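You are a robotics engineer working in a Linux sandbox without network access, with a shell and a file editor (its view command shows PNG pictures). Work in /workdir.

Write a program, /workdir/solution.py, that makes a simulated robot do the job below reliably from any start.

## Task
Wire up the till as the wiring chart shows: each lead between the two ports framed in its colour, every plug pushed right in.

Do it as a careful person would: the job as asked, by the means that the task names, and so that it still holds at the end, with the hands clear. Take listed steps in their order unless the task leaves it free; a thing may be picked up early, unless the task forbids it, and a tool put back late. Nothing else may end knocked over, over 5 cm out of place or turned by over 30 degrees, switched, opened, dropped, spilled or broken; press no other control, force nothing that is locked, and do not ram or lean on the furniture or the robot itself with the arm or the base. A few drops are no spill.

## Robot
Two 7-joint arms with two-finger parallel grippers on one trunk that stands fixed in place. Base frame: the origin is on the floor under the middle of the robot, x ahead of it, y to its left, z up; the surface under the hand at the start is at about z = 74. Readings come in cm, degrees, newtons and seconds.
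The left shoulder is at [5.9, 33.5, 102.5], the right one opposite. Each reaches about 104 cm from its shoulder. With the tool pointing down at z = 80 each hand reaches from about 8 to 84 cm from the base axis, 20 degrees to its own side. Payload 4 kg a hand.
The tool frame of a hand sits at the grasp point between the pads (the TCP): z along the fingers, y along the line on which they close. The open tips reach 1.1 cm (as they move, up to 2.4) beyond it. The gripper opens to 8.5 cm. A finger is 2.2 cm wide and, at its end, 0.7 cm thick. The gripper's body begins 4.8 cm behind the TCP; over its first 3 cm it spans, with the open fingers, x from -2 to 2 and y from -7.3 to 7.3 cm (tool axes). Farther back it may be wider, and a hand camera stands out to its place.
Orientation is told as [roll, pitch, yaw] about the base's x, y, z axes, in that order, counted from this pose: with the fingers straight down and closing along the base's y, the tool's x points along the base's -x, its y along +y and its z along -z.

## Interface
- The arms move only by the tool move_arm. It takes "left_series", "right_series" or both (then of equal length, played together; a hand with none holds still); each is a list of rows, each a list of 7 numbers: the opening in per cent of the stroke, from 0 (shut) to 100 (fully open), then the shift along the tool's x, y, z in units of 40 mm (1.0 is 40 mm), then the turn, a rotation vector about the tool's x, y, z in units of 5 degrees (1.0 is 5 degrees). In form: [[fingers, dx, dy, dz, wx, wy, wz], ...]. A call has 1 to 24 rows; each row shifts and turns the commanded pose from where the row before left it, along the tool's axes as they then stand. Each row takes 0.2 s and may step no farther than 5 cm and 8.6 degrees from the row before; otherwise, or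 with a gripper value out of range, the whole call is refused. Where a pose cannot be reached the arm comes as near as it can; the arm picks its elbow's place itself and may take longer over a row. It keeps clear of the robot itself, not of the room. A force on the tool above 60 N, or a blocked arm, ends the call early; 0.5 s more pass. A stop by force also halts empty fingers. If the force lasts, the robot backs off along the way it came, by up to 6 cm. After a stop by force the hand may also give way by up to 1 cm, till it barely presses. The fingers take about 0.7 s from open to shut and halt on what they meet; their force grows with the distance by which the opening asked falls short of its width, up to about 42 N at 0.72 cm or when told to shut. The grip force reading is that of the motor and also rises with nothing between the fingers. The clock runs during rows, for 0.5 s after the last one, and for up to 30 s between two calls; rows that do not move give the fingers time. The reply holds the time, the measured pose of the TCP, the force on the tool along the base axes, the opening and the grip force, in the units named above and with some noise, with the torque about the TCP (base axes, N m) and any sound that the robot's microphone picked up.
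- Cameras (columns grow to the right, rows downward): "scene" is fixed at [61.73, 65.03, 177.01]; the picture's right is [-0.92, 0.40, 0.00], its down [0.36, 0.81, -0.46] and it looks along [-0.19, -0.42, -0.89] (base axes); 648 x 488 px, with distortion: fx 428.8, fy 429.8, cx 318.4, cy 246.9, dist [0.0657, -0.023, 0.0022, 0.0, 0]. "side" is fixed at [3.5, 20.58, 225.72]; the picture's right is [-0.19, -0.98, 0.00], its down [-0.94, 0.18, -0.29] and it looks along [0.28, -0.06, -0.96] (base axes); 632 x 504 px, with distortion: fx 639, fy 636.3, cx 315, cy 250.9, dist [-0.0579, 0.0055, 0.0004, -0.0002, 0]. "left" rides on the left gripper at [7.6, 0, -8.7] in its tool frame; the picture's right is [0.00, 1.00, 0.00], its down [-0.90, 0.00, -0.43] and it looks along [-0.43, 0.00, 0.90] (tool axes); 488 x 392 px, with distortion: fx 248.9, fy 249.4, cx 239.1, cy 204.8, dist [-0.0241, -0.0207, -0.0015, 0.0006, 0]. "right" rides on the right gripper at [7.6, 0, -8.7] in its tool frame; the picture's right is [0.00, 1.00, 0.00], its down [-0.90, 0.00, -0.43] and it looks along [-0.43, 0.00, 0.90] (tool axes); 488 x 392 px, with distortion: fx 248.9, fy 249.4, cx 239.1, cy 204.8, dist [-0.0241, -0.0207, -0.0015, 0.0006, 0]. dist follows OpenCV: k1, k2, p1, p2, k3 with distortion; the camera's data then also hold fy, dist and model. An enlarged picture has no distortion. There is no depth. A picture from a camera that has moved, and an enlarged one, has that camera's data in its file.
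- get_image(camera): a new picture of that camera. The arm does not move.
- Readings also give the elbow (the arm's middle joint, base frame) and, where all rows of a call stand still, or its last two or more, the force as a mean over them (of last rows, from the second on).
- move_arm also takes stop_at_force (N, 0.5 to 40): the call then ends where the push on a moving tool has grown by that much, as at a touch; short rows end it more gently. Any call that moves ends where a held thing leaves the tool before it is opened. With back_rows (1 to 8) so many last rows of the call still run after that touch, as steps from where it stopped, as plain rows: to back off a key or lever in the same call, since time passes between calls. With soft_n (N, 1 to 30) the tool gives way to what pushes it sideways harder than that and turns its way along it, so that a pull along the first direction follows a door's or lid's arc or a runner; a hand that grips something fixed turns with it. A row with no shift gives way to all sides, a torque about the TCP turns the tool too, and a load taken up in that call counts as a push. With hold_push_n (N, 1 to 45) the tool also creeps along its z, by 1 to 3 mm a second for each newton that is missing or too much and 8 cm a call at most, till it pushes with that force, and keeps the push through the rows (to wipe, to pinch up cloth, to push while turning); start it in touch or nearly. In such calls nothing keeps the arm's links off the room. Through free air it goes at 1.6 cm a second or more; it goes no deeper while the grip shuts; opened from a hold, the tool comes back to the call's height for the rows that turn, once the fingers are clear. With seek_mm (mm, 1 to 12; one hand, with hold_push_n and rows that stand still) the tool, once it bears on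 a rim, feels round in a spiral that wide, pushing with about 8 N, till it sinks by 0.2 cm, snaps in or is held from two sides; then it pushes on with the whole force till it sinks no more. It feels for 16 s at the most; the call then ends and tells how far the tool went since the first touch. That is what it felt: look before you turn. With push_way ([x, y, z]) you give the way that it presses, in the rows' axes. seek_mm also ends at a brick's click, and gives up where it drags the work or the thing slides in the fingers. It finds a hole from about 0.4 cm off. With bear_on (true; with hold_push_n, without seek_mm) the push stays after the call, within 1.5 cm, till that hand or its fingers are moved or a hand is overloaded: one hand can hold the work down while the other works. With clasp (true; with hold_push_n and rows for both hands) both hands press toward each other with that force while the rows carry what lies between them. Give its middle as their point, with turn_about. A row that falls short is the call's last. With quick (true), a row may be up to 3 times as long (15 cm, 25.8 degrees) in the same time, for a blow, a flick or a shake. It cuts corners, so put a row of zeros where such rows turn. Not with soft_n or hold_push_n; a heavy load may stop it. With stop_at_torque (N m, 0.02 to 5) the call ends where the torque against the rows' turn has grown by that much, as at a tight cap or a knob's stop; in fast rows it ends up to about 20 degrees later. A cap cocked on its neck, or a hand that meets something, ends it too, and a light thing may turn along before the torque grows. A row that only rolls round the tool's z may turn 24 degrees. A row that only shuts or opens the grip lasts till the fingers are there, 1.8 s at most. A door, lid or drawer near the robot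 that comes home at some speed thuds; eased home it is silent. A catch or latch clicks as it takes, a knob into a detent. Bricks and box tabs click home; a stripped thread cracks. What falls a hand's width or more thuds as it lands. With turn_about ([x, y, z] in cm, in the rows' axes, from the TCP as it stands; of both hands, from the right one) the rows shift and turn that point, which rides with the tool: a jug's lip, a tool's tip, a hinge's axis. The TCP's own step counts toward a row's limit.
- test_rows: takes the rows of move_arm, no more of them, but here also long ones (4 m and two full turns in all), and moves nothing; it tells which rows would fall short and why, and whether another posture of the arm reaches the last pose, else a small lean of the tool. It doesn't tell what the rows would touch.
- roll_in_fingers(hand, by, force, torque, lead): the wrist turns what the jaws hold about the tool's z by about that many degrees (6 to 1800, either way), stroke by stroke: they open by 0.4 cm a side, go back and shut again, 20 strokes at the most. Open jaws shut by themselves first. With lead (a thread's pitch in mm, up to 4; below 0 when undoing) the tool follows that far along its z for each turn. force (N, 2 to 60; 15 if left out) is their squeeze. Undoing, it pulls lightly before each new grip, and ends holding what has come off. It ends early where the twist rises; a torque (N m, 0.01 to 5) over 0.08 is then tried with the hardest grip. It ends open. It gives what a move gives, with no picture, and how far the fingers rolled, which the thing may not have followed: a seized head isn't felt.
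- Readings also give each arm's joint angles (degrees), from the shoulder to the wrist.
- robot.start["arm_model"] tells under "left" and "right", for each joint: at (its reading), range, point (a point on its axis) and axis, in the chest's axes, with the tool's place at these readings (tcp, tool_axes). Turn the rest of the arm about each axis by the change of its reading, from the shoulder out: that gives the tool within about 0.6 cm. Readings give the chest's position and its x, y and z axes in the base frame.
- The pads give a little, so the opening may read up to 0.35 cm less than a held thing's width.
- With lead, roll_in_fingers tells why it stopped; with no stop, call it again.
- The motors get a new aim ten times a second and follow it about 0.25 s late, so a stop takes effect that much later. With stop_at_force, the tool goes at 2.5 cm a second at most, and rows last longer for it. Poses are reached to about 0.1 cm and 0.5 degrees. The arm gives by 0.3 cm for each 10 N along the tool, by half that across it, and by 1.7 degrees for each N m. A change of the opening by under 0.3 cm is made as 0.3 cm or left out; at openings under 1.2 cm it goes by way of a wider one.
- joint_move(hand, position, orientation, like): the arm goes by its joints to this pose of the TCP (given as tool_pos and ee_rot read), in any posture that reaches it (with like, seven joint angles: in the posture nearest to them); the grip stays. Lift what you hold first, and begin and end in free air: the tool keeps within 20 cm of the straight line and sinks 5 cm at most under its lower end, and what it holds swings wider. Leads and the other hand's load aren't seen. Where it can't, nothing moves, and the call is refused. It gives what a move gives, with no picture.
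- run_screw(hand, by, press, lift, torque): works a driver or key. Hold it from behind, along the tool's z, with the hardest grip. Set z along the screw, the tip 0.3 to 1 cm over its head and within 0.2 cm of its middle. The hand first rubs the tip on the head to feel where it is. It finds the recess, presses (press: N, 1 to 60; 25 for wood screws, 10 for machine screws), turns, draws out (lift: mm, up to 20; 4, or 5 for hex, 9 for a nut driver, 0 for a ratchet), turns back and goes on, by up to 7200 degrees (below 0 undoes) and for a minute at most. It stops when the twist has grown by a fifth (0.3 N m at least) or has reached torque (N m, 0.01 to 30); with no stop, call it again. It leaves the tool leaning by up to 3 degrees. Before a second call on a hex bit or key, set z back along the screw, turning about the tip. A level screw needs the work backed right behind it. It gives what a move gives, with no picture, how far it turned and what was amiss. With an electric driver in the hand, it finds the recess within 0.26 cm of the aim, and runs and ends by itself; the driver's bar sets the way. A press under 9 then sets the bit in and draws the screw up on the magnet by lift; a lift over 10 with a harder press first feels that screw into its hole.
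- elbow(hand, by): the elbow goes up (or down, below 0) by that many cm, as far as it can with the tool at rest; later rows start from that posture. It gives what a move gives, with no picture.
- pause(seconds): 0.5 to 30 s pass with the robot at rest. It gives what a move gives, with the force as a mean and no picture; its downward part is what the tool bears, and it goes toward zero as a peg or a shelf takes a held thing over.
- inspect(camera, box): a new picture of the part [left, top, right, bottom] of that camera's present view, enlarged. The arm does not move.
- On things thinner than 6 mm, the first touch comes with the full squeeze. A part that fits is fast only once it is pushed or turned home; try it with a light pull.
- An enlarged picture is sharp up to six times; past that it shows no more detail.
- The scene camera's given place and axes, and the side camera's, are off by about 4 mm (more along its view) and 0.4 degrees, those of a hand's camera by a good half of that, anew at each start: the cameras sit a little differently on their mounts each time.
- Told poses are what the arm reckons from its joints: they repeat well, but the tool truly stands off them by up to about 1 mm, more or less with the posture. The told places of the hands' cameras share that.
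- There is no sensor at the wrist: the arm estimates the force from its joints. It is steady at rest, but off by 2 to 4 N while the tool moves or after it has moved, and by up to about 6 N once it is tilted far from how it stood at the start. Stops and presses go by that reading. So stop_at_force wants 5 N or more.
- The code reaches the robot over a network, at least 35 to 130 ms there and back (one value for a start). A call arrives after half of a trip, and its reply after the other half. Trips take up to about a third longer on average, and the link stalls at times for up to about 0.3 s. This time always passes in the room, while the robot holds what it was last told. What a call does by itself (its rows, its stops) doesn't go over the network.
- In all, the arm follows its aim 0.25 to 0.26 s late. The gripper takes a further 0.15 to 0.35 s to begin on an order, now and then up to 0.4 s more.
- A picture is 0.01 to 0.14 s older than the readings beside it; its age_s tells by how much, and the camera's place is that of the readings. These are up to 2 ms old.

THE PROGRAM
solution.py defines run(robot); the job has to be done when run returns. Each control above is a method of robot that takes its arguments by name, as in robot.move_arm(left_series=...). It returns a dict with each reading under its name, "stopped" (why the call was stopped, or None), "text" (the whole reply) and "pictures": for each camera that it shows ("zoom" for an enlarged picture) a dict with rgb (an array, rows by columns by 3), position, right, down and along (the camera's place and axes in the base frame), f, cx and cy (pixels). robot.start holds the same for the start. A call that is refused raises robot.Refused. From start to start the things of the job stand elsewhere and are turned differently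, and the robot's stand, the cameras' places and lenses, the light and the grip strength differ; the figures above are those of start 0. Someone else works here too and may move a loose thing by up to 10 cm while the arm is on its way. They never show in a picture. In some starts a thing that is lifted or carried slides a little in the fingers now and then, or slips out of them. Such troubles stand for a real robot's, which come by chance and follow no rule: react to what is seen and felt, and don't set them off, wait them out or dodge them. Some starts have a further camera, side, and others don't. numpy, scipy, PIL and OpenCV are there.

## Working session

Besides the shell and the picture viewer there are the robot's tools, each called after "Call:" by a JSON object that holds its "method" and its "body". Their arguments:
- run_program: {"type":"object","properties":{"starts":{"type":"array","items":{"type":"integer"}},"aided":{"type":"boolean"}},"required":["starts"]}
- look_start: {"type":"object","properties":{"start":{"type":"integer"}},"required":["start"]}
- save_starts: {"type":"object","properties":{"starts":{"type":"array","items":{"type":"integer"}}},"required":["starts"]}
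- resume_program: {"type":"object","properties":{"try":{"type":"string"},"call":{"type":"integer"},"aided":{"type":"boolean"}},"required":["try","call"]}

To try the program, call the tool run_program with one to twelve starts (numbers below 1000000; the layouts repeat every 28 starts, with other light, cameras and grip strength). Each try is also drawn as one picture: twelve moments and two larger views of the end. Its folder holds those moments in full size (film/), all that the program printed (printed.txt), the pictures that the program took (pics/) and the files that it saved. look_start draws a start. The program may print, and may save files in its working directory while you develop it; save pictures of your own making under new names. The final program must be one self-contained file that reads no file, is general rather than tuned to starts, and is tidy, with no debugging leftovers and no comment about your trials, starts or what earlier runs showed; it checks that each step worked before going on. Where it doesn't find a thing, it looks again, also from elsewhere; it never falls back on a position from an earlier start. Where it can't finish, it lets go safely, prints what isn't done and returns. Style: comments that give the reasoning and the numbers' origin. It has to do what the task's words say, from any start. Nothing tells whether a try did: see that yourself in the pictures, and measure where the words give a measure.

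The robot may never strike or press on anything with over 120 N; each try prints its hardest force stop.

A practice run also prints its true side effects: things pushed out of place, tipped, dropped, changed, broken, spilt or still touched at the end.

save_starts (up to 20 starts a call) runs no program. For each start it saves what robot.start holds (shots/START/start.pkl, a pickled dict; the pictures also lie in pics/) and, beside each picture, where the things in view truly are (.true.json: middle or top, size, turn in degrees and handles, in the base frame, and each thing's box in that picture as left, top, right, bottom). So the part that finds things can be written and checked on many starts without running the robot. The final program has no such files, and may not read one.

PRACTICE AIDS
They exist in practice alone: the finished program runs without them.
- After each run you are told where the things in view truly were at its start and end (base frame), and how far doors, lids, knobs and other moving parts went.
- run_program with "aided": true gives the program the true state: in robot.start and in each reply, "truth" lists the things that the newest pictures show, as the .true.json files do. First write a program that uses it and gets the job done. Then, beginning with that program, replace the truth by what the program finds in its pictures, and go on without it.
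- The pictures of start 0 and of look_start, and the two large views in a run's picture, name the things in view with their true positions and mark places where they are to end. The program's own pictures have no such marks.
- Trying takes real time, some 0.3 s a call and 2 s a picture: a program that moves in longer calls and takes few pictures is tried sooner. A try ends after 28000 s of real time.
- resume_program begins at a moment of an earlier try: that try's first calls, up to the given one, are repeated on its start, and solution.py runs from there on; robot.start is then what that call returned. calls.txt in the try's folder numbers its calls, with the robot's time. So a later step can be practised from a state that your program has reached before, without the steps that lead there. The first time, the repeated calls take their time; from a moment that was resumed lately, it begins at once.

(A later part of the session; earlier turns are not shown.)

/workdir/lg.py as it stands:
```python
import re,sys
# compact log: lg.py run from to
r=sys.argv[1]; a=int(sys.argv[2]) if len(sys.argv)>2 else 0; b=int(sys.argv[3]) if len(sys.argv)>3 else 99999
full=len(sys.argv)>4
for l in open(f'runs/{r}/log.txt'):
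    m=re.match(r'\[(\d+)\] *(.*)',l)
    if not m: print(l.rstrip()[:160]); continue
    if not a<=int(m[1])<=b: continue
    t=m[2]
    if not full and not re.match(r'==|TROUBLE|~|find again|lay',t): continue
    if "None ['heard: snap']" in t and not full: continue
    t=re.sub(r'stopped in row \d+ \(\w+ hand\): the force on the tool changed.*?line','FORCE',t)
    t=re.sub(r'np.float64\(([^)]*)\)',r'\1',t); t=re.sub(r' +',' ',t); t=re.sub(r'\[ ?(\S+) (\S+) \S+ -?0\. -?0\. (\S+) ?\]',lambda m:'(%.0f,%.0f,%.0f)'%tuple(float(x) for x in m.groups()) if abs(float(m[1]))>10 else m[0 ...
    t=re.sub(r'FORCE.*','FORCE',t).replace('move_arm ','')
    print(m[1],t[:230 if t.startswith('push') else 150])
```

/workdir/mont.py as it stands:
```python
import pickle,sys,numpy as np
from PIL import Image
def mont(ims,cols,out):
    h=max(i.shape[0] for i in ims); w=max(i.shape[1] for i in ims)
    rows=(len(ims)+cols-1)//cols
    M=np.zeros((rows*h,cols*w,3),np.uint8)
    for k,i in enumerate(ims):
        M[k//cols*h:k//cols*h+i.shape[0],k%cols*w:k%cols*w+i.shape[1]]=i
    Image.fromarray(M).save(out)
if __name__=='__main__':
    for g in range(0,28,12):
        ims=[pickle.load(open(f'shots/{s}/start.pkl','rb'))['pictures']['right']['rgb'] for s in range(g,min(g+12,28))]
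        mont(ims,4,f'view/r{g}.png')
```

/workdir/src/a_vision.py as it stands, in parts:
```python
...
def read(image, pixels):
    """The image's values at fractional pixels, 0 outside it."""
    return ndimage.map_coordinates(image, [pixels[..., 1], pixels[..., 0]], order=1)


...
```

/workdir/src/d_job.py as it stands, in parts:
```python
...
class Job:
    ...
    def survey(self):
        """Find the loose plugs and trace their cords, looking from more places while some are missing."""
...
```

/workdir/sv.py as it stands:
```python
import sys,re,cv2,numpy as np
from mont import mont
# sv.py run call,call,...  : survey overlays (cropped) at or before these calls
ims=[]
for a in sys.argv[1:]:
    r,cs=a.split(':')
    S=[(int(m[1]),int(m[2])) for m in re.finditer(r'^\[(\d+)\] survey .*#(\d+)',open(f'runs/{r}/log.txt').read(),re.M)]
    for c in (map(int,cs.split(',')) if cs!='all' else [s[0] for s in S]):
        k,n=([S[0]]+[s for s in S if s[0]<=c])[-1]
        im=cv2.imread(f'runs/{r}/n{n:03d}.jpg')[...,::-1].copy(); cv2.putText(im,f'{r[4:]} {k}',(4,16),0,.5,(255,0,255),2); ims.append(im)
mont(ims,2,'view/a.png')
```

Call:
{"method": "run_program", "body": {"starts": [15,19,23,21,25,1,5,10,17,22,3,8]}}

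```text
start 15: the program ran to its end; ended at 655 s after 556 calls; force stops 0; side effects: none; picture: runs/026_start15/film.png
truly, at the start (base frame, cm): yellow lead middle [41.2, 26.6, 74.3]; yellow plug middle [53.7, 21.3, 74.5], turned -91.0 degrees; yellow plug middle [53.9, 31.3, 74.5], turned -91.0 degrees; blue lead middle [37.2, 39.5, 74.3]; blue plug middle [50.8, 37.6, 74.7], turned -77.0 degrees; blue plug middle [48.5, 47.3, 74.7], turned -77.0 degrees; green lead middle [32.0, -6.5, 74.2]; green plug middle [45.1, -3.2, 74.5], turned -98.0 degrees; green plug middle [43.8, -13.1, 74.5], turned -98.0 degrees; red lead middle [42.7, 5.0, 74.3]; red plug middle [54.0, 13.0, 74.6], turned -76.0 degrees; red plug middle [56.5, 3.3, 74.6], turned -76.0 degrees; white lead middle [36.1, -31.5, 74.3]; white plug middle [48.0, -24.9, 74.6], turned -82.0 degrees; white plug middle [49.3, -34.8, 74.6], turned -82.0 degrees; receipt printer middle [68.0, 28.5, 79.9], turned -90.0 degrees
truly, at the end (base frame, cm): yellow lead middle [50.5, 27.0, 76.4]; yellow plug middle [59.9, 16.0, 77.9], turned -91.0 degrees; yellow plug middle [59.8, 42.0, 78.0], turned -90.0 degrees; blue lead middle [48.0, 19.1, 76.0]; blue plug middle [60.1, 10.5, 78.0], turned -90.0 degrees; blue plug middle [60.1, 28.5, 78.1], turned -90.0 degrees; green lead middle [48.2, -5.4, 75.8]; green plug middle [59.9, 4.9, 78.0], turned -89.0 degrees; green plug middle [59.9, -15.5, 77.9], turned -90.0 degrees; red lead middle [48.8, -13.1, 76.1]; red plug middle [60.2, -0.5, 78.0], turned -90.0 degrees; red plug middle [60.1, -25.7, 78.0], turned -90.0 degrees; white lead middle [49.4, -19.9, 75.9]; white plug middle [60.0, -6.0, 78.0], turned -89.0 degrees; white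 plug middle [59.6, -35.3, 78.0], turned -104.0 degrees; receipt printer middle [68.1, 28.5, 79.9], turned -90.0 degrees
All ten plugs were seen to be right in.

start 19: the program ran to its end; ended at 2072 s after 1924 calls; force stops 0; side effects: none; picture: runs/026_start19/film.png
truly, at the start (base frame, cm): yellow lead middle [28.0, 5.8, 74.3]; yellow plug middle [41.5, 4.0, 74.5], turned -76.0 degrees; yellow plug middle [39.1, 13.7, 74.5], turned -76.0 degrees; blue lead middle [26.8, 30.4, 74.3]; blue plug middle [36.0, 20.1, 74.7], turned -117.0 degrees; blue plug middle [40.5, 29.1, 74.7], turned -117.0 degrees; green lead middle [29.5, -19.3, 74.4]; green plug middle [42.9, -19.4, 74.5], turned -111.0 degrees; green plug middle [39.6, -28.5, 74.5], turned -112.0 degrees; red lead middle [30.8, -9.8, 74.4]; red plug middle [42.7, -2.4, 74.6], turned -77.0 degrees; red plug middle [44.3, -12.3, 74.6], turned -79.0 degrees; white lead middle [30.5, -47.7, 74.3]; white plug middle [39.8, -37.8, 74.6], turned -65.0 degrees; white plug middle [44.1, -46.9, 74.6], turned -65.0 degrees; receipt printer middle [57.2, 18.0, 79.9], turned -94.0 degrees
truly, at the end (base frame, cm): yellow lead middle [38.8, 16.6, 76.0]; yellow plug middle [49.9, 6.0, 77.9], turned -90.0 degrees; yellow plug middle [49.7, 30.4, 78.0], turned -85.0 degrees; blue lead middle [37.5, 12.3, 76.1]; blue plug middle [50.1, 0.6, 78.0], turned -92.0 degrees; blue plug middle [47.9, 18.4, 78.0], turned -94.0 degrees; green lead middle [38.8, -17.4, 75.5]; green plug middle [49.9, -5.0, 78.0], turned -89.0 degrees; green plug middle [49.9, -25.5, 78.0], turned -90.0 degrees; red lead middle [39.3, -20.0, 75.7]; red plug middle [50.1, -35.3, 78.0], turned -90.0 degrees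; red plug middle [48.1, -2.9, 74.6], turned 119.0 degrees; white lead middle [39.5, -30.4, 76.0]; white plug middle [49.9, -16.0, 78.0], turned -89.0 degrees; white plug middle [49.8, -44.8, 78.0], turned -93.0 degrees; receipt printer middle [56.1, 18.0, 79.9], turned -93.0 degrees
Not done: no plug was seen right in at the red port at y = -11; no plug was seen right in at the blue port at y = 18.

start 23: the program ran to its end; ended at 757 s after 604 calls; force stops 0; side effects: none; picture: runs/026_start23/film.png
truly, at the start (base frame, cm): yellow lead middle [33.1, 20.4, 74.4]; yellow plug middle [46.4, 15.4, 74.6], turned -85.0 degrees; yellow plug middle [44.9, 25.4, 74.5], turned -95.0 degrees; blue lead middle [36.4, 32.0, 74.4]; blue plug middle [49.9, 34.0, 74.7], turned -65.0 degrees; blue plug middle [45.2, 42.5, 74.7], turned -60.0 degrees; green lead middle [42.3, -15.5, 74.3]; green plug middle [53.9, -8.5, 74.5], turned -81.0 degrees; green plug middle [55.5, -18.4, 74.5], turned -81.0 degrees; red lead middle [41.5, 10.3, 74.4]; red plug middle [55.4, 10.7, 74.6], turned -109.0 degrees; red plug middle [52.0, 1.3, 74.6], turned -111.0 degrees; white lead middle [32.4, -22.7, 74.3]; white plug middle [43.2, -14.3, 74.7], turned -72.0 degrees; white plug middle [45.9, -23.9, 74.6], turned -74.0 degrees; receipt printer middle [65.8, 29.0, 79.9], turned -91.0 degrees
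truly, at the end (base frame, cm): yellow lead middle [49.1, 28.9, 76.0]; yellow plug middle [59.8, 15.9, 78.1], turned -90.0 degrees; yellow plug middle [59.5, 42.5, 78.0], turned -80.0 degrees; blue lead middle [47.8, 19.9, 75.8]; blue plug middle [59.9, 10.5, 78.0], turned -93.0 degrees; blue plug middle [60.1, 28.9, 78.0], turned -89.0 degrees; green lead middle [48.0, -5.3, 75.8]; green plug middle [59.5, 4.9, 78.0], turned -91.0 degrees; green plug middle [59.9, -15.5, 78.0], turned -90.0 degrees; red lead middle [48.5, -12.3, 76.1]; red plug middle [59.6, -0.6, 78.0], turned -91.0 degrees; red plug middle [60.2, -25.3, 78.0], turned -90.0 degrees; white lead middle [49.2, -20.7, 75.9]; white plug middle [59.2, -6.1, 78.0], turned -90.0 degrees; white plug middle [59.7, -35.6, 78.0], turned -96.0 degrees; receipt printer middle [68.1, 28.9, 79.9], turned -90.0 degrees
All ten plugs were seen to be right in.

start 21: the program ran to its end; ended at 684 s after 588 calls; force stops 0; side effects: none; picture: runs/026_start21/film.png
truly, at the start (base frame, cm): yellow lead middle [40.3, 4.5, 74.3]; yellow plug middle [54.5, 5.2, 74.6], turned -62.0 degrees; yellow plug middle [47.7, 16.4, 74.5], turned -59.0 degrees; blue lead middle [35.9, 27.8, 74.3]; blue plug middle [48.5, 22.3, 74.7], turned -92.0 degrees; blue plug middle [48.9, 32.3, 74.7], turned -92.0 degrees; green lead middle [40.8, -1.0, 74.4]; green plug middle [55.5, -5.0, 74.5], turned -122.0 degrees; green plug middle [46.6, -11.1, 74.5], turned -115.0 degrees; red lead middle [41.2, 5.7, 74.6]; red plug middle [54.1, 10.0, 74.6], turned -92.0 degrees; red plug middle [54.1, 0.1, 74.7], turned -92.0 degrees; white lead middle [40.7, -27.6, 74.3]; white plug middle [53.6, -23.5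, 74.6], turned -94.0 degrees; white plug middle [52.9, -33.5, 74.6], turned -94.0 degrees; price display middle [68.0, -25.3, 84.4], turned -90.0 degrees
truly, at the end (base frame, cm): yellow lead middle [48.9, 27.9, 75.9]; yellow plug middle [59.9, 16.0, 78.0], turned -91.0 degrees; yellow plug middle [59.9, 40.7, 78.0], turned -90.0 degrees; blue lead middle [47.9, 19.5, 75.9]; blue plug middle [60.1, 10.5, 78.0], turned -91.0 degrees; blue plug middle [60.1, 28.5, 78.0], turned -89.0 degrees; green lead middle [48.2, -5.5, 75.8]; green plug middle [59.9, 4.9, 78.0], turned -90.0 degrees; green plug middle [59.9, -15.5, 78.0], turned -90.0 degrees; red lead middle [48.7, -13.0, 76.2]; red plug middle [60.1, -0.5, 78.0], turned -90.0 degrees; red plug middle [60.2, -25.3, 78.0], turned -90.0 degrees; white lead middle [49.9, -20.9, 76.0]; white plug middle [60.0, -6.0, 78.0], turned -90.0 degrees; white plug middle [59.8, -36.3, 78.0], turned -94.0 degrees; price display middle [68.1, -25.3, 84.4], turned -90.0 degrees
All ten plugs were seen to be right in.

start 25: the program ran to its end; ended at 815 s after 655 calls; force stops 0; side effects: none; picture: runs/026_start25/film.png
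truly, at the start (base frame, cm): yellow lead middle [31.6, 3.9, 74.4]; yellow plug middle [44.8, 1.5, 74.5], turned -83.0 degrees; yellow plug middle [43.1, 11.2, 74.5], turned -82.0 degrees; blue lead middle [30.9, 30.4, 74.3]; blue plug middle [44.3, 33.7, 74.7], turned -55.0 degrees; blue plug middle [38.5, 41.9, 74.7], turned -55.0 degrees; green lead middle [28.7, -19.9, 74.3]; green plug middle [38.7, -10.7, 74.5], turned -69.0 degrees; green plug middle [42.3, -20.1, 74.5], turned -69.0 degrees; red lead middle [31.8, 2.7, 74.4]; red plug middle [45.5, 6.0, 74.6], turned -91.0 degrees; red plug middle [43.7, -3.9, 74.6], turned -96.0 degrees; white lead middle [30.6, -33.0, 74.3]; white plug middle [44.2, -31.9, 74.6], turned -107.0 degrees; white plug middle [41.3, -41.4, 74.6], turned -107.0 degrees; card terminal middle [58.0, -20.5, 77.6], turned -90.0 degrees
truly, at the end (base frame, cm): yellow lead middle [40.2, 21.2, 76.1]; yellow plug middle [49.9, 10.9, 78.0], turned -91.0 degrees; yellow plug middle [49.6, 36.6, 78.0], turned -82.0 degrees; blue lead middle [38.1, 13.9, 75.9]; blue plug middle [50.1, 5.4, 78.0], turned -90.0 degrees; blue plug middle [50.1, 23.4, 78.1], turned -88.0 degrees; green lead middle [38.2, -10.4, 75.7]; green plug middle [49.9, -0.1, 78.0], turned -90.0 degrees; green plug middle [49.9, -20.5, 78.0], turned -90.0 degrees; red lead middle [38.7, -17.6, 76.0]; red plug middle [50.2, -5.7, 78.0], turned -90.0 degrees; red plug middle [50.1, -30.3, 78.0], turned -90.0 degrees; white lead middle [39.5, -25.5, 75.9]; white plug middle [49.9, -11.2, 78.0], turned -89.0 degrees; white plug middle [49.9, -40.0, 78.0], turned -91.0 degrees; receipt printer middle [58.1, 23.5, 79.9], turned -90.0 degrees
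All ten plugs were seen to be right in.

start 1: the program ran to its end; ended at 801 s after 615 calls; force stops 0; side effects: none; picture: runs/026_start1/film.png
truly, at the start (base frame, cm): yellow lead middle [33.1, 2.3, 74.4]; yellow plug middle [47.0, 3.2, 74.5], turned -69.0 degrees; yellow plug middle [42.3, 11.8, 74.5], turned -67.0 degrees; blue lead middle [31.2, 29.1, 74.3]; blue plug middle [41.8, 20.4, 74.7], turned -108.0 degrees; blue plug middle [44.9, 29.9, 74.7], turned -108.0 degrees; green lead middle [26.4, -8.7, 74.4]; green plug middle [39.6, -10.6, 74.5], turned -116.0 degrees; green plug middle [34.9, -19.5, 74.5], turned -118.0 degrees; red lead middle [35.7, -13.3, 74.4]; red plug middle [46.9, -7.6, 74.6], turned -74.0 degrees; red plug middle [49.8, -17.2, 74.6], turned -73.0 degrees; white lead middle [37.5, -38.1, 74.3]; white plug middle [50.7, -34.9, 74.6], turned -98.0 degrees; white plug middle [49.3, -44.8, 74.6], turned -98.0 degrees; receipt printer middle [60.4, 12.1, 79.9], turned -88.0 degrees
truly, at the end (base frame, cm): yellow lead middle [43.9, 13.4, 76.2]; yellow plug middle [54.9, 0.8, 78.0], turned -90.0 degrees; yellow plug middle [54.9, 26.5, 78.1], turned -90.0 degrees; blue lead middle [42.8, 3.5, 75.8]; blue plug middle [55.1, -4.7, 78.0], turned -91.0 degrees; blue plug middle [55.1, 12.1, 78.0], turned -88.0 degrees; green lead middle [43.2, -19.5, 75.8]; green plug middle [54.9, -10.2, 78.0], turned -90.0 degrees; green plug middle [54.9, -30.4, 78.0], turned -92.0 degrees; red lead middle [43.9, -26.9, 76.0]; red plug middle [55.2, -15.7, 78.0], turned -90.0 degrees; red plug middle [55.2, -40.3, 78.0], turned -90.0 degrees; white lead middle [44.6, -35.7, 75.9]; white plug middle [55.0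, -21.2, 78.0], turned -89.0 degrees; white plug middle [55.0, -50.0, 78.0], turned -91.0 degrees; receipt printer middle [63.1, 12.1, 79.9], turned -90.0 degrees
All ten plugs were seen to be right in.

start 5: the program ran to its end; ended at 820 s after 692 calls; force stops 0; side effects: none; picture: runs/026_start5/film.png
truly, at the start (base frame, cm): yellow lead middle [42.2, 16.5, 74.3]; yellow plug middle [55.7, 15.0, 74.5], turned -75.0 degrees; yellow plug middle [53.1, 24.6, 74.5], turned -75.0 degrees; blue lead middle [37.7, 34.6, 74.3]; blue plug middle [51.3, 36.7, 74.7], turned -60.0 degrees; blue plug middle [46.3, 45.4, 74.7], turned -60.0 degrees; green lead middle [33.3, -10.7, 74.3]; green plug middle [45.2, -4.8, 74.6], turned -89.0 degrees; green plug middle [46.5, -15.3, 74.6], turned -88.0 degrees; red lead middle [41.4, -10.2, 74.4]; red plug middle [49.1, 1.3, 74.6], turned -56.0 degrees; red plug middle [54.7, -7.0, 74.6], turned -53.0 degrees; white lead middle [40.5, -13.6, 74.4]; white plug middle [54.3, -14.5, 74.7], turned -112.0 degrees; white plug middle [49.6, -23.2, 74.6], turned -115.0 degrees; card terminal middle [68.0, -15.5, 77.6], turned -90.0 degrees
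truly, at the end (base frame, cm): yellow lead middle [49.4, 26.5, 76.0]; yellow plug middle [59.9, 16.0, 77.9], turned -91.0 degrees; yellow plug middle [59.9, 40.6, 78.0], turned -88.0 degrees; blue lead middle [48.3, 20.3, 75.8]; blue plug middle [60.1, 10.5, 78.0], turned -91.0 degrees; blue plug middle [60.1, 28.5, 78.0], turned -89.0 degrees; green lead middle [48.1, -4.8, 75.9]; green plug middle [59.9, 5.0, 78.0], turned -90.0 degrees; green plug middle [59.9, -15.2, 78.0], turned -91.0 degrees; red lead middle [50.5, -10.8, 77.0]; red plug middle [60.2, -0.5, 78.0], turned -90.0 degrees; red plug middle [59.5, -23.8, 78.0], turned -99.0 degrees; white lead middle [49.7, -17.4, 75.9]; white plug middle [59.9, -6.0, 78.1], turned -89.0 degrees; white plug middle [60.0, -31.9, 78.0], turned -129.0 degrees; price display middle [67.3, -24.9, 84.4], turned -98.0 degrees
All ten plugs were seen to be right in.

start 10: the program ran to its end; ended at 1685 s after 1550 calls; force stops 0; side effects: none; picture: runs/026_start10/film.png
truly, at the start (base frame, cm): yellow lead middle [46.2, -0.2, 74.5]; yellow plug middle [60.1, -0.3, 74.5], turned -70.0 degrees; yellow plug middle [55.6, 9.4, 74.6], turned -67.0 degrees; blue lead middle [36.3, 22.7, 74.2]; blue plug middle [48.5, 16.4, 74.7], turned -96.0 degrees; blue plug middle [49.5, 26.3, 74.7], turned -96.0 degrees; green lead middle [44.8, -34.3, 74.3]; green plug middle [54.1, -24.4, 74.5], turned -65.0 degrees; green plug middle [58.3, -33.5, 74.5], turned -65.0 degrees; red lead middle [45.5, 1.5, 74.3]; red plug middle [59.1, 4.1, 74.6], turned -96.0 degrees; red plug middle [57.2, -5.5, 74.6], turned -101.0 degrees; white lead middle [42.1, -43.1, 74.4]; white plug middle [54.6, -37.8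, 74.7], turned -90.0 degrees; white plug middle [54.9, -47.9, 74.6], turned -89.0 degrees; receipt printer middle [71.3, 14.0, 79.9], turned -92.0 degrees
truly, at the end (base frame, cm): yellow lead middle [42.2, 36.1, 74.1]; yellow plug middle [31.1, 37.9, 59.8], turned 156.0 degrees; yellow plug middle [62.8, 29.5, 78.0], turned -99.0 degrees; blue lead middle [53.2, 6.6, 75.8]; blue plug middle [65.1, -3.7, 78.0], turned -91.0 degrees; blue plug middle [65.1, 14.0, 78.0], turned -92.0 degrees; green lead middle [53.2, -19.9, 75.6]; green plug middle [64.9, -9.3, 78.0], turned -86.0 degrees; green plug middle [64.9, -29.8, 77.9], turned -92.0 degrees; red lead middle [57.3, -25.9, 77.0]; red plug middle [65.1, -40.3, 78.0], turned -90.0 degrees; red plug middle [65.2, -14.7, 78.0], turned -90.0 degrees; white lead middle [54.5, -34.4, 75.7]; white plug middle [65.0, -20.2, 78.0], turned -89.0 degrees; white plug middle [64.6, -49.6, 78.0], turned -99.0 degrees; receipt printer middle [73.1, 13.9, 79.9], turned -90.0 degrees
Not done: no plug was seen right in at the yellow port at y = 2.

start 17: the program ran to its end; ended at 990 s after 798 calls; force stops 0; side effects: none; picture: runs/026_start17/film.png
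truly, at the start (base frame, cm): yellow lead middle [31.7, 1.8, 74.2]; yellow plug middle [45.3, 1.7, 74.5], turned -69.0 degrees; yellow plug middle [41.7, 11.1, 74.5], turned -69.0 degrees; blue lead middle [29.6, 24.3, 74.1]; blue plug middle [41.3, 17.1, 74.7], turned -100.0 degrees; blue plug middle [43.1, 26.9, 74.7], turned -100.0 degrees; green lead middle [38.8, -26.4, 74.4]; green plug middle [46.6, -15.3, 74.5], turned -57.0 degrees; green plug middle [52.1, -23.7, 74.5], turned -57.0 degrees; red lead middle [43.0, 7.2, 74.6]; red plug middle [56.4, 4.7, 74.6], turned -122.0 degrees; red plug middle [51.2, -3.8, 74.6], turned -122.0 degrees; white lead middle [32.2, -34.3, 74.3]; white plug middle [42.1, -24.9, 74.6], turned -68.0 degrees; white plug middle [45.8, -34.2, 74.6], turned -68.0 degrees; card terminal middle [68.0, -20.5, 77.6], turned -90.0 degrees
truly, at the end (base frame, cm): yellow lead middle [48.9, 23.4, 76.0]; yellow plug middle [59.9, 10.6, 78.0], turned -91.0 degrees; yellow plug middle [59.9, 36.4, 78.1], turned -87.0 degrees; blue lead middle [50.3, 9.2, 75.9]; blue plug middle [60.1, 5.2, 78.0], turned -92.0 degrees; blue plug middle [60.0, 23.6, 78.0], turned -87.0 degrees; green lead middle [48.2, -11.3, 75.7]; green plug middle [59.9, -0.4, 78.0], turned -90.0 degrees; green plug middle [59.9, -20.7, 77.9], turned -89.0 degrees; red lead middle [48.6, -18.3, 76.2]; red plug middle [60.0, -5.9, 78.0], turned -90.0 degrees; red plug middle [60.2, -30.3, 78.0], turned -90.0 degrees; white lead middle [49.4, -25.6, 75.9]; white plug middle [59.8, -11.5, 78.0], turned -88.0 degrees; white plug middle [59.9, -39.8, 78.0], turned -91.0 degrees; receipt printer middle [68.0, 23.9, 79.9], turned -89.0 degrees
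All ten plugs were seen to be right in.

start 22: the program ran to its end; ended at 759 s after 625 calls; force stops 0; side effects: none; picture: runs/026_start22/film.png
truly, at the start (base frame, cm): yellow lead middle [43.6, 7.1, 74.3]; yellow plug middle [56.2, 1.9, 74.5], turned -91.0 degrees; yellow plug middle [56.3, 11.9, 74.5], turned -91.0 degrees; blue lead middle [40.9, 13.5, 74.4]; blue plug middle [53.7, 8.5, 74.7], turned -91.0 degrees; blue plug middle [53.7, 18.4, 74.7], turned -90.0 degrees; green lead middle [38.7, -9.3, 74.4]; green plug middle [52.3, -9.7, 74.6], turned -110.0 degrees; green plug middle [48.5, -18.5, 74.6], turned -111.0 degrees; red lead middle [48.2, -11.5, 74.3]; red plug middle [60.3, -4.9, 74.6], turned -83.0 degrees; red plug middle [61.7, -14.8, 74.6], turned -82.0 degrees; white lead middle [43.6, -43.2, 74.3]; white plug middle [56.0, -37.6, 74.6], turned -88.0 degrees; white plug middle [56.4, -47.6, 74.6], turned -88.0 degrees; receipt printer middle [70.5, 13.5, 79.9], turned -87.0 degrees
truly, at the end (base frame, cm): yellow lead middle [53.1, 12.6, 76.1]; yellow plug middle [64.9, 1.2, 78.0], turned -91.0 degrees; yellow plug middle [64.1, 25.0, 78.0], turned -80.0 degrees; blue lead middle [52.9, 4.7, 75.9]; blue plug middle [65.1, -4.3, 78.0], turned -91.0 degrees; blue plug middle [65.1, 13.5, 78.0], turned -88.0 degrees; green lead middle [53.1, -19.7, 75.8]; green plug middle [64.9, -9.8, 78.0], turned -89.0 degrees; green plug middle [64.9, -29.8, 78.0], turned -93.0 degrees; red lead middle [53.8, -27.9, 76.1]; red plug middle [65.2, -15.3, 78.0], turned -90.0 degrees; red plug middle [65.2, -40.3, 78.0], turned -90.0 degrees; white lead middle [54.7, -35.4, 75.9]; white plug middle [64.9,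 -20.8, 78.0], turned -89.0 degrees; white plug middle [64.9, -50.0, 78.0], turned -91.0 degrees; receipt printer middle [73.1, 13.5, 79.9], turned -90.0 degrees
All ten plugs were seen to be right in.

start 3: the program ran to its end; ended at 828 s after 707 calls; force stops 0; side effects: none; picture: runs/026_start3/film.png
truly, at the start (base frame, cm): yellow lead middle [34.2, 15.9, 74.3]; yellow plug middle [43.8, 6.2, 74.5], turned -112.0 degrees; yellow plug middle [47.6, 15.4, 74.5], turned -111.0 degrees; blue lead middle [39.2, 42.8, 74.3]; blue plug middle [51.8, 37.2, 74.7], turned -93.0 degrees; blue plug middle [52.3, 47.2, 74.7], turned -93.0 degrees; green lead middle [41.8, -9.6, 74.3]; green plug middle [55.3, -8.7, 74.5], turned -108.0 degrees; green plug middle [52.3, -18.3, 74.5], turned -108.0 degrees; red lead middle [39.7, 15.6, 74.4]; red plug middle [51.6, 21.8, 74.6], turned -89.0 degrees; red plug middle [53.5, 10.9, 74.6], turned -87.0 degrees; white lead middle [39.9, -34.9, 74.3]; white plug middle [51.4, -27.6, 74.6], turned -79.0 degrees; white plug middle [53.3, -37.5, 74.6], turned -79.0 degrees; card terminal middle [67.4, -15.5, 77.6], turned -90.0 degrees
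truly, at the end (base frame, cm): yellow lead middle [48.8, 28.7, 75.9]; yellow plug middle [59.9, 15.9, 77.9], turned -89.0 degrees; yellow plug middle [59.8, 41.8, 78.0], turned -86.0 degrees; blue lead middle [48.0, 19.9, 75.8]; blue plug middle [60.1, 10.5, 78.0], turned -91.0 degrees; blue plug middle [60.1, 28.9, 78.0], turned -90.0 degrees; green lead middle [48.2, -5.4, 75.7]; green plug middle [59.9, 4.9, 78.0], turned -89.0 degrees; green plug middle [59.9, -15.5, 78.0], turned -90.0 degrees; red lead middle [48.7, -13.0, 76.0]; red plug middle [60.2, -0.5, 78.0], turned -90.0 degrees; red plug middle [60.2, -25.3, 78.0], turned -90.0 degrees; white lead middle [49.6, -20.5, 75.9]; white plug middle [60.0, -6.1, 78.0], turned -89.0 degrees; white plug middle [59.9, -34.9, 78.0], turned -89.0 degrees; price display middle [68.1, -25.3, 84.4], turned -90.0 degrees
All ten plugs were seen to be right in.

start 8: the program ran to its end; ended at 754 s after 595 calls; force stops 0; side effects: none; picture: runs/026_start8/film.png
truly, at the start (base frame, cm): yellow lead middle [39.6, 19.3, 74.3]; yellow plug middle [52.7, 15.7, 74.5], turned -84.0 degrees; yellow plug middle [51.7, 25.6, 74.5], turned -84.0 degrees; blue lead middle [36.6, 38.2, 74.3]; blue plug middle [49.1, 32.4, 74.7], turned -94.0 degrees; blue plug middle [49.7, 42.4, 74.7], turned -94.0 degrees; green lead middle [39.0, -15.6, 74.3]; green plug middle [51.8, -11.3, 74.5], turned -93.0 degrees; green plug middle [51.3, -21.3, 74.5], turned -93.0 degrees; red lead middle [38.0, 3.6, 74.3]; red plug middle [51.1, 8.2, 74.6], turned -92.0 degrees; red plug middle [50.7, -1.8, 74.6], turned -92.0 degrees; white lead middle [40.1, -31.7, 74.3]; white plug middle [51.9, -24.9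, 74.6], turned -82.0 degrees; white plug middle [53.3, -34.8, 74.6], turned -82.0 degrees; card terminal middle [68.0, -15.5, 77.6], turned -90.0 degrees
truly, at the end (base frame, cm): yellow lead middle [48.5, 28.3, 76.0]; yellow plug middle [59.8, 16.0, 78.0], turned -90.0 degrees; yellow plug middle [59.3, 42.1, 78.0], turned -77.0 degrees; blue lead middle [48.5, 18.0, 76.1]; blue plug middle [60.1, 10.5, 78.0], turned -90.0 degrees; blue plug middle [60.2, 28.5, 78.0], turned -90.0 degrees; green lead middle [48.2, -5.7, 75.7]; green plug middle [59.8, 5.0, 78.0], turned -89.0 degrees; green plug middle [59.9, -15.5, 77.9], turned -90.0 degrees; red lead middle [48.8, -13.1, 75.9]; red plug middle [60.1, -0.5, 78.0], turned -90.0 degrees; red plug middle [60.2, -25.3, 78.0], turned -90.0 degrees; white lead middle [49.6, -20.5, 76.0]; white plug middle [59.9, -6.1, 78.0], turned -89.0 degrees; white plug middle [60.0, -35.0, 78.0], turned -91.0 degrees; receipt printer middle [68.1, 28.5, 79.9], turned -90.0 degrees
All ten plugs were seen to be right in.
```

```bash
cd /workdir && python lg.py 026_start19 | cut -c1-150 | head -90
```

```text
43 == yellow ('left', -12.0, True) (43,4,12) (51,6,0) 
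86 == white ('right', -12.0, True) (46,-46,24) (50,-45,-2) 
131 == yellow ('left', -12.0, True) (41,14,12) (51,31,-1) 
177 == blue ('left', -12.0, True) (37,19,-24) (52,0,-0) 
221 == blue ('left', -12.0, True) (45,32,36) (51,18,-5) 
268 ~ FORCE
270 ~ FORCE
271 ~ FORCE
275 TROUBLE the left arm stopped: FORCE
282 == green ('right', -12.0, True) (41,-29,-24) (51,-26,0) 
323 == doubtful blue (52,18,-5) True 
327 ~ FORCE
328 ~ FORCE
328 TROUBLE the left arm stopped: FORCE
337 == green ('right', -12.0, True) (45,-20,-24) (52,-5,-1) 
379 == white ('right', -12.0, True) (42,-37,18) (52,-16,0) 
423 == red ('right', -12.0, True) (43,-2,12) (51,-35,-0) 
467 == drag red (49,-2,30) hidden False hooks {} grips 0 first False 
523 == red None (49,-2,30) (52,-11,0) 
523 == drag red (53,-1,24) hidden True hooks {} grips 0 first False 
573 == drag red (49,-2,30) hidden False hooks {} grips 0 first False 
638 == red None (49,-2,30) (52,-11,0) 
638 == drag red (54,-1,20) hidden True hooks {} grips 0 first False 
688 == drag red (49,-2,30) hidden False hooks {} grips 0 first False 
749 == red None (49,-2,30) (52,-11,0) 
749 == drag red (54,-2,10) hidden True hooks {} grips 0 first False 
799 == drag red (49,-2,30) hidden False hooks {} grips 0 first False 
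853 == red None (49,-2,30) (52,-11,0) 
853 == drag red (53,-1,22) hidden True hooks {} grips 0 first False 
897 == drag red (49,-2,30) hidden False hooks {} grips 0 first False 
953 == red None (49,-2,30) (52,-11,0) 
953 == drag red (53,-1,24) hidden True hooks {} grips 0 first False 
1003 == drag red (49,-2,30) hidden False hooks {} grips 0 first False 
1056 == red None (49,-2,30) (52,-11,0) 
1056 == drag red (54,-2,16) hidden True hooks {} grips 0 first False 
1106 == drag red (49,-2,30) hidden False hooks {} grips 0 first False 
1171 == red None (49,-2,30) (52,-11,0) 
1171 == drag red (54,-2,17) hidden True hooks {} grips 0 first False 
1187 TROUBLE the right arm fell short 
1193 == drag red (49,-2,30) hidden False hooks {} grips 0 first False 
1247 == red None (49,-2,30) (52,-11,0) 
1247 == drag red (51,1,65) hidden True hooks {'blue': -0.7} grips 0 first False 
1291 == drag red (49,-2,30) hidden False hooks {} grips 0 first False 
1356 == red None (49,-2,30) (52,-11,0) 
1356 == drag red (54,-3,1) hidden True hooks {} grips 0 first False 
1405 == drag red (49,-2,30) hidden False hooks {} grips 0 first False 
1462 == red None (49,-2,30) (52,-11,0) 
1462 == drag red (54,-2,12) hidden True hooks {} grips 0 first False 
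1511 == drag red (49,-2,30) hidden False hooks {} grips 0 first False 
1572 == red None (49,-2,30) (52,-11,0) 
1572 == drag red (53,-1,26) hidden True hooks {} grips 0 first False 
1622 == drag red (49,-2,30) hidden False hooks {} grips 0 first False 
1677 == red None (49,-2,30) (52,-11,0) 
1677 == drag red (53,-1,25) hidden True hooks {} grips 0 first False 
1727 == drag red (49,-2,30) hidden False hooks {} grips 0 first False 
1783 == red None (49,-2,30) (52,-11,0) 
1783 == drag red (54,-2,14) hidden True hooks {} grips 0 first False 
1835 == drag red (49,-2,30) hidden False hooks {} grips 0 first False 
1900 TROUBLE the right arm fell short 
```

```bash
cd /workdir && python lg.py 026_start10 | cut -c1-150 | head -70; echo; python lg.py 026_start5 | cut -c1-150 | tail -12
```

```text
43 == white ('right', -12.0, True) (57,-48,0) (65,-49,-8) 
85 == green ('right', -12.0, True) (60,-33,24) (66,-30,2) 
130 == green ('right', -12.0, True) (56,-24,24) (66,-10,3) 
176 == white ('right', -12.0, True) (56,-38,6) (67,-20,0) 
216 == blue ('left', -12.0, True) (50,16,-6) (67,-4,0) 
258 == blue ('left', -12.0, True) (51,27,66) (65,14,-2) 
305 == yellow ('left', -12.0, True) (57,10,24) (65,27,0) 
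346 == drag yellow (63,-2,-18) hidden False hooks {'red': 4.6000000000000005} grips 0 first False 
374 == drag yellow (60,5,-36) hidden False hooks {'red': 4.2} grips 0 first False 
402 == drag yellow (59,8,-36) hidden False hooks {'red': 2.9000000000000004} grips 0 first False 
430 == drag yellow (58,8,-42) hidden False hooks {'red': 2.7} grips 0 first False 
458 == drag red (53,9,-84) hidden False hooks {'blue': 3.2, 'yellow': 23.6} grips 0 first False 
486 == drag red (53,9,-84) hidden False hooks {'blue': 3.2} grips 0 first False 
514 == drag red (53,8,-84) hidden False hooks {'blue': 3.4000000000000004} grips 0 first False 
542 == drag red (58,16,-84) hidden False hooks {'yellow': 27.5} grips 12 first False 
558 ~ FORCE
571 == drag yellow (66,31,-6) hidden False hooks {} grips 0 first False 
617 TROUBLE the left arm fell short 
623 == drag yellow (66,31,-6) hidden False hooks {} grips 0 first False 
678 TROUBLE the left arm fell short 
684 == drag yellow (66,31,-6) hidden False hooks {} grips 0 first False 
739 TROUBLE the left arm fell short 
745 == drag yellow (66,31,-6) hidden False hooks {} grips 0 first False 
791 TROUBLE the left arm fell short 
797 == drag yellow (66,31,-6) hidden False hooks {} grips 0 first False 
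852 TROUBLE the left arm fell short 
858 == drag red (55,19,-60) hidden False hooks {'yellow': 14.4} grips 12 first False 
890 == red ('right', -12.0, True) (40,23,-12) (66,-40,0) 
954 == doubtful yellow (67,28,-0) True 
965 find again yellow [] 
970 find again yellow [array([ 64.81, 28.8 , 77.87, 0. , 0. , -12. ])] 
1000 == drag red (65,-42,0) hidden False hooks {} grips 0 first False 
1046 TROUBLE the right arm fell short 
1072 == drag red (66,-42,0) hidden False hooks {} grips 0 first False 
1117 TROUBLE the right arm fell short 
1143 == drag red (29,-24,145) hidden True hooks {} grips 12 first False 
1200 == drag red (29,-44,-140) hidden True hooks {} grips 12 first False 
1249 == red ('right', -12.0, True) (35,-36,-126) (67,-15,-0) 
1317 == yellow ('right', -20.0, True) (30,-64,-180) (67,2,0) 
1322 TROUBLE the yellow plug is not where it was 
1354 == yellow ('right', -20.0, True) (29,-64,-180) (67,2,0) 
1359 TROUBLE the yellow plug is not where it was 
1391 == yellow ('right', -20.0, True) (29,-64,-180) (67,2,0) 
1396 TROUBLE the yellow plug is not where it was 
1426 == yellow ('right', -12.0, True) (29,-64,-174) (67,2,0) 
1431 TROUBLE the yellow plug is not where it was 
1461 == yellow ('right', -12.0, True) (34,-64,-6) (67,2,0) 
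1466 TROUBLE the yellow plug is not where it was 

469 ~ stopped in row 3 (right hand): the held thing left the tool; the commanded pose is now the measured one ['heard: thud'] 
473 TROUBLE the right arm stopped: stopped in row 3 (right hand): the held thing left the tool; the commanded pose is now the measured one 
486 == green ('right', -12.0, True) (56,-16,-24) (61,-16,0) 
504 TROUBLE the fingers did not close on the green plug alone 
524 == drag green (56,-18,-36) hidden False hooks {} grips 12 first True 
542 ~ FORCE
543 ~ FORCE
548 TROUBLE the right arm stopped: FORCE
554 == doubtful white (61,-35,-26) True 
563 == doubtful red (62,-25,0) True 
572 == mend red False True 
592 == green ('right', -12.0, True) (50,-15,-54) (61,-16,0) 
```

```bash
cd /workdir && awk -F'[][]' '$2>=221 && $2<=330' runs/026_start19/log.txt | cut -c1-420 | grep -v "costs\|survey"; awk -F'[][]' '$2>=460 && $2<=523' runs/026_start19/log.txt | cut -c1-170 | head -30; python sv.py 026_start19:422,467
```

```text
[221] == blue ('left', -12.0, True) [45.   31.7  74.55  0.    0.   36.  ] [50.65 18.48 77.96  0.    0.   -4.55] 
[226] close blue [44.85 31.76 74.55  0.    0.   36.24] 0.77 moved 0.17 0.24 [np.float64(0.141), np.float64(0.142), np.float64(0.14), np.float64(0.141)]  #44
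[235] grasp blue 2.30 0.00 gap 1.71 [-0.3 -0.4  1.6] dz 0.06 [-0.01  0.02  0.05] covered 0.000  #45
[240] dip -0.08 0.81 
[240] held 1.68 slid [ 0.04 -0.01  0.  ]   #46
[240] gap port [ 0.09 -0.02  0.    0.    0.   -0.08] 1.00  #47
[266] push -1.12/3,1,3(-0.03 0.04 0) -0.96/7,1,2(0.02 0.04 0) -0.66/7,2,1(0.02 0.05 0) -0.49/9,2,2(-0.01 0.04 1) -0.23/8,2,2(-0.01 0.02 1) -0.06/14,3,5(-0.03 0.04 1) 0.03/17,3,6(-0.02 0.05 1) 0.32/13,-1,2(-0.36 0.06 1) 0.41/18,-2,3(-0.45 0.05 1) 0.42/24,-2,4(-0.46 0.06 1) 0.51/28,-3,6(-0.58 0.03 2) 0.58/28,-4,2(-0.65 -0.06 5) 0.63/33,-2,3(-0.65 -0.16 8) 0.64/36,-1,4(-0.64 -0.16 9) 0.65/37,0,5(-0.65 -0.17 9) 0.66/37,-
[268]    ~ move_arm stopped in row 1 (left hand): the force on the tool changed by as much as was asked; the commanded pose now lies on the row's line, as far along as the tool got [] 
[270]    ~ move_arm stopped in row 1 (left hand): the force on the tool changed by as much as was asked; the commanded pose now lies on the row's line, as far along as the tool got [] 
[271]    ~ move_arm stopped in row 1 (left hand): the force on the tool changed by as much as was asked; the commanded pose now lies on the row's line, as far along as the tool got [] 
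[275] TROUBLE the left arm stopped: stopped in row 1 (left hand): the force on the tool changed by as much as was asked; the commanded pose now lies on the row's line, as far along as the tool got 
[282] == green ('right', -12.0, True) [ 41.12 -29.44  74.54   0.     0.   -24.  ] [ 51.36 -25.53  78.15   0.     0.     0.2 ] 
[287] close green [ 41.03 -29.16  74.54   0.     0.   -21.95] 0.80 moved 0.29 2.05 [np.float64(0.0), np.float64(0.0), np.float64(0.0), np.float64(0.0)]  #49
[291] grasp green 2.30 None gap 1.80 [1.1 2.9 1.3] dz -0.04 [ 0.05  0.   -0.03] covered 0.000  #50
[296] dip -0.75 0.71 
[296] held 1.80 slid [-0.   -0.01  0.  ]   #51
[296] gap port [0.02 0.04 0.   0.   0.   0.08] 1.00  #52
[308]    ~ move_arm None ['heard: snap'] 
[308] push -0.72/3,-2,0(0.01 -0.02 0) -0.62/7,-1,2(-0.00 -0.04 0) -0.36/8,-0,4(0.00 -0.02 1) -0.32/11,-1,5(0.01 -0.02 1) -0.28/15,-1,4(0.00 0.00 1) 0.14/13,-2,3(0.03 -0.01 1) heard: snap [0.   0.   0.09] 1.80  
[317] seat port 0 [ 0.21  0.01  0.    0.    0.   -0.03] 0.79  #53
[317] seat plug [0.09 0.03 0.   0.   0.   0.08] 1.00  #54
[323] == doubtful blue [52.33 18.33 77.85  0.    0.   -4.63] True 
[327]    ~ move_arm stopped in row 2 (left hand): the force on the tool changed by as much as was asked; the commanded pose now lies on the row's line, as far along as the tool got [] 
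[328]    ~ move_arm stopped in row 1 (left hand): the force on the tool changed by as much as was asked; the commanded pose now lies on the row's line, as far along as the tool got [] 
[328] TROUBLE the left arm stopped: stopped in row 1 (left hand): the force on the tool changed by as much as was asked; the commanded pose now lies on the row's line, as far along as the tool got 
[461] seat port 1 [ 0.17 -0.06  0.    0.    0.    0.19] 0.88  #75
[461] seat plug [-0.04  0.01  0.    0.    0.   -0.18] 1.00  #76
[467] survey 2 r(49,-2,30|1.2|48)  #77
[467] costs r-2:-0.1g 
[467] == drag red [49.3  -2.34 74.45  0.    0.   30.  ] hidden False hooks {} grips 0 first False 
[473] pinch right [ 38.07 -10.77  74.2    0.     0.    52.33] [ 38.06 -10.76  74.2    0.     0.    52.33] 0.03  #78
[481] pinch right [42.36 -6.68 74.38  0.    0.   31.99] [42.33 -6.63 74.38  0.    0.   40.99] 0.13  #79
[488] pinch right [ 36.16 -13.08  74.19   0.     0.    50.17] [ 36.05 -12.99  74.19   0.     0.    53.17] 0.09  #80
[494] pinch right [ 34.6  -21.05  74.19   0.     0.   119.34] [ 34.55 -21.08  74.19   0.     0.   119.34] 0.04  #81
[500] pinch right [ 33.58 -18.25  74.19   0.     0.    95.84] [ 33.68 -18.24  74.19   0.     0.   101.84] 0.10  #82
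[506] pinch right [40.01 -8.49 74.28  0.    0.   45.67] [40.11 -8.59 74.28  0.    0.   42.67] 0.12  #83
[513] pinch right [ 38.2  -25.83  74.19   0.     0.   126.33] [ 38.03 -25.96  74.19   0.     0.   126.33] 0.14  #84
[519] pinch right [ 34.27 -15.4   74.19   0.     0.    58.32] [ 34.26 -15.39  74.19   0.     0.    67.32] 0.08  #85
[523] == red None [49.3  -2.34 74.45  0.    0.   30.  ] [ 51.52 -10.51  77.99   0.     0.     0.09] 
[523] == drag red [53.34 -1.16 74.59  0.    0.   24.16] hidden True hooks {} grips 0 first False 
```

View /workdir/view/a.png

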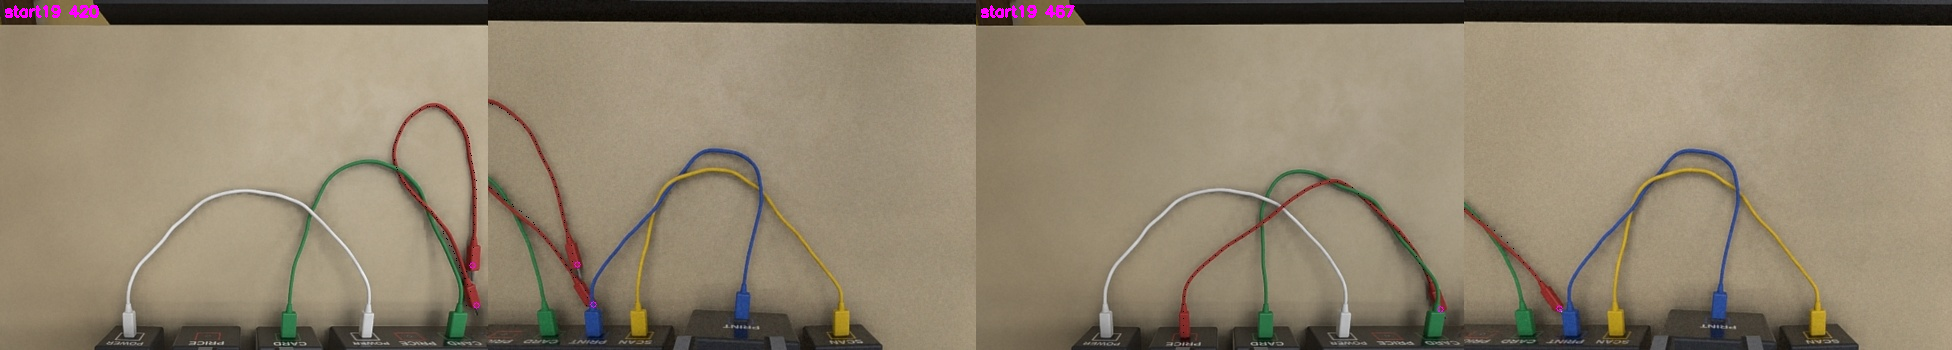

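```bash
cd /workdir && awk -F'[][]' '$2>=296 && $2<=600' runs/026_start10/log.txt | grep -E "costs|pinched|==" | cut -c1-150 | head -30; python - <<'E'
import cv2,re,numpy as np
L=[(int(m[1]),int(m[2])) for m in re.finditer(r'\[(\d+)\] survey.*#(\d+)',open('runs/026_start10/log.txt').read())]
print(L[5:16])
ims=[]
for c,n in L[6:15]:
    im=cv2.imread('runs/026_start10/n%03d.jpg'%n)[:,330:900]; cv2.putText(im,str(c),(5,20),0,.7,(255,0,255),2); ims.append(im)
cv2.imwrite('view/a.png',np.concatenate([np.concatenate(ims[i:i+3],1) for i in (0,3,6)]))
E
```

```text
[304] costs r-6:22.2by r4:42.7by y0:16.9rb y10:8.4rb 
[305] == yellow ('left', -12.0, True) [56.96 10.24 74.42  0.    0.   24.  ] [65.07 27.47 78.13  0.    0.    0.25] 
[346] costs r-2:26.8by r4:42.8by y-2:25.9r 
[346] == drag yellow [ 62.72  -1.55  74.42   0.     0.   -18.  ] hidden False hooks {'red': np.float64(4.6000000000000005)} grips 0 first False 
[359] pinched 0.21 [ 3.3 -0.8  0.3] goal [ 49.07  26.61  74.28   0.     0.   -99.01] 
[374] costs r6:28.6by r8:47.4by y5:22.7r 
[374] == drag yellow [ 60.25   5.35  74.42   0.     0.   -36.  ] hidden False hooks {'red': np.float64(4.2)} grips 0 first False 
[387] pinched 0.32 [0.5 0.6 0.4] goal [  52.38   35.4    74.28    0.      0.   -124.18] 
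[402] costs r8:29.8by r12:43.8by y8:26.3r 
[402] == drag yellow [ 58.75   8.05  74.42   0.     0.   -36.  ] hidden False hooks {'red': np.float64(2.9000000000000004)} grips 0 first False 
[415] pinched 0.23 [ 1.5  0.4 -0.9] goal [  59.3    34.54   74.28    0.      0.   -159.17] 
[430] costs r8:29.8by r12:43.8by y8:28.3r 
[430] == drag yellow [ 57.89   7.92  74.42   0.     0.   -42.  ] hidden False hooks {'red': np.float64(2.7)} grips 0 first False 
[443] pinched 0.23 [0.6 0.3 0.7] goal [  55.12   38.77   74.28    0.      0.   -126.49] 
[458] costs r9:28.9by r13:43.9by y10:30.4r 
[458] == drag red [ 53.42   9.05  74.47   0.     0.   -84.  ] hidden False hooks {'blue': np.float64(3.2), 'yellow': np.float64(23.6)} grips 0 first F
[471] pinched 0.32 [1.3 0.1 1.4] goal [ 55.59  27.19  74.28   0.     0.   128.33] 
[486] costs r9:14.2b r9:30.2b y10:30.4r 
[486] == drag red [ 53.42   9.05  74.47   0.     0.   -84.  ] hidden False hooks {'blue': np.float64(3.2)} grips 0 first False 
[499] pinched 0.27 [ 2.   0.  -0.8] goal [ 58.36  16.87  74.28   0.     0.   102.67] 
[514] costs r8:13.7b r0:29.7b y10:32.4r 
[514] == drag red [ 53.42   8.3   74.47   0.     0.   -84.  ] hidden False hooks {'blue': np.float64(3.4000000000000004)} grips 0 first False 
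[527] pinched 0.32 [ 1.7 -0.4 -2.5] goal [ 53.78  32.72  74.39   0.     0.   -97.33] 
[542] costs r16:26.1by r11:44.5by y22:30.5rb 
[542] == drag red [ 57.77  15.95  74.47   0.     0.   -84.  ] hidden False hooks {'yellow': np.float64(27.5)} grips 12 first False 
[555] pinched 0.21 [3.4 1.  3.3] goal [ 35.01  36.22  74.42   0.     0.   -29.  ] 
[571] costs r19:23.3y r32:31.3 y31:14.0 
[571] == drag yellow [65.79 30.87 74.42  0.    0.   -6.  ] hidden False hooks {} grips 0 first False 
[(257, 50), (304, 57), (346, 64), (374, 66), (402, 68), (430, 70), (458, 72), (486, 74), (514, 76), (542, 78), (571, 80)]
```

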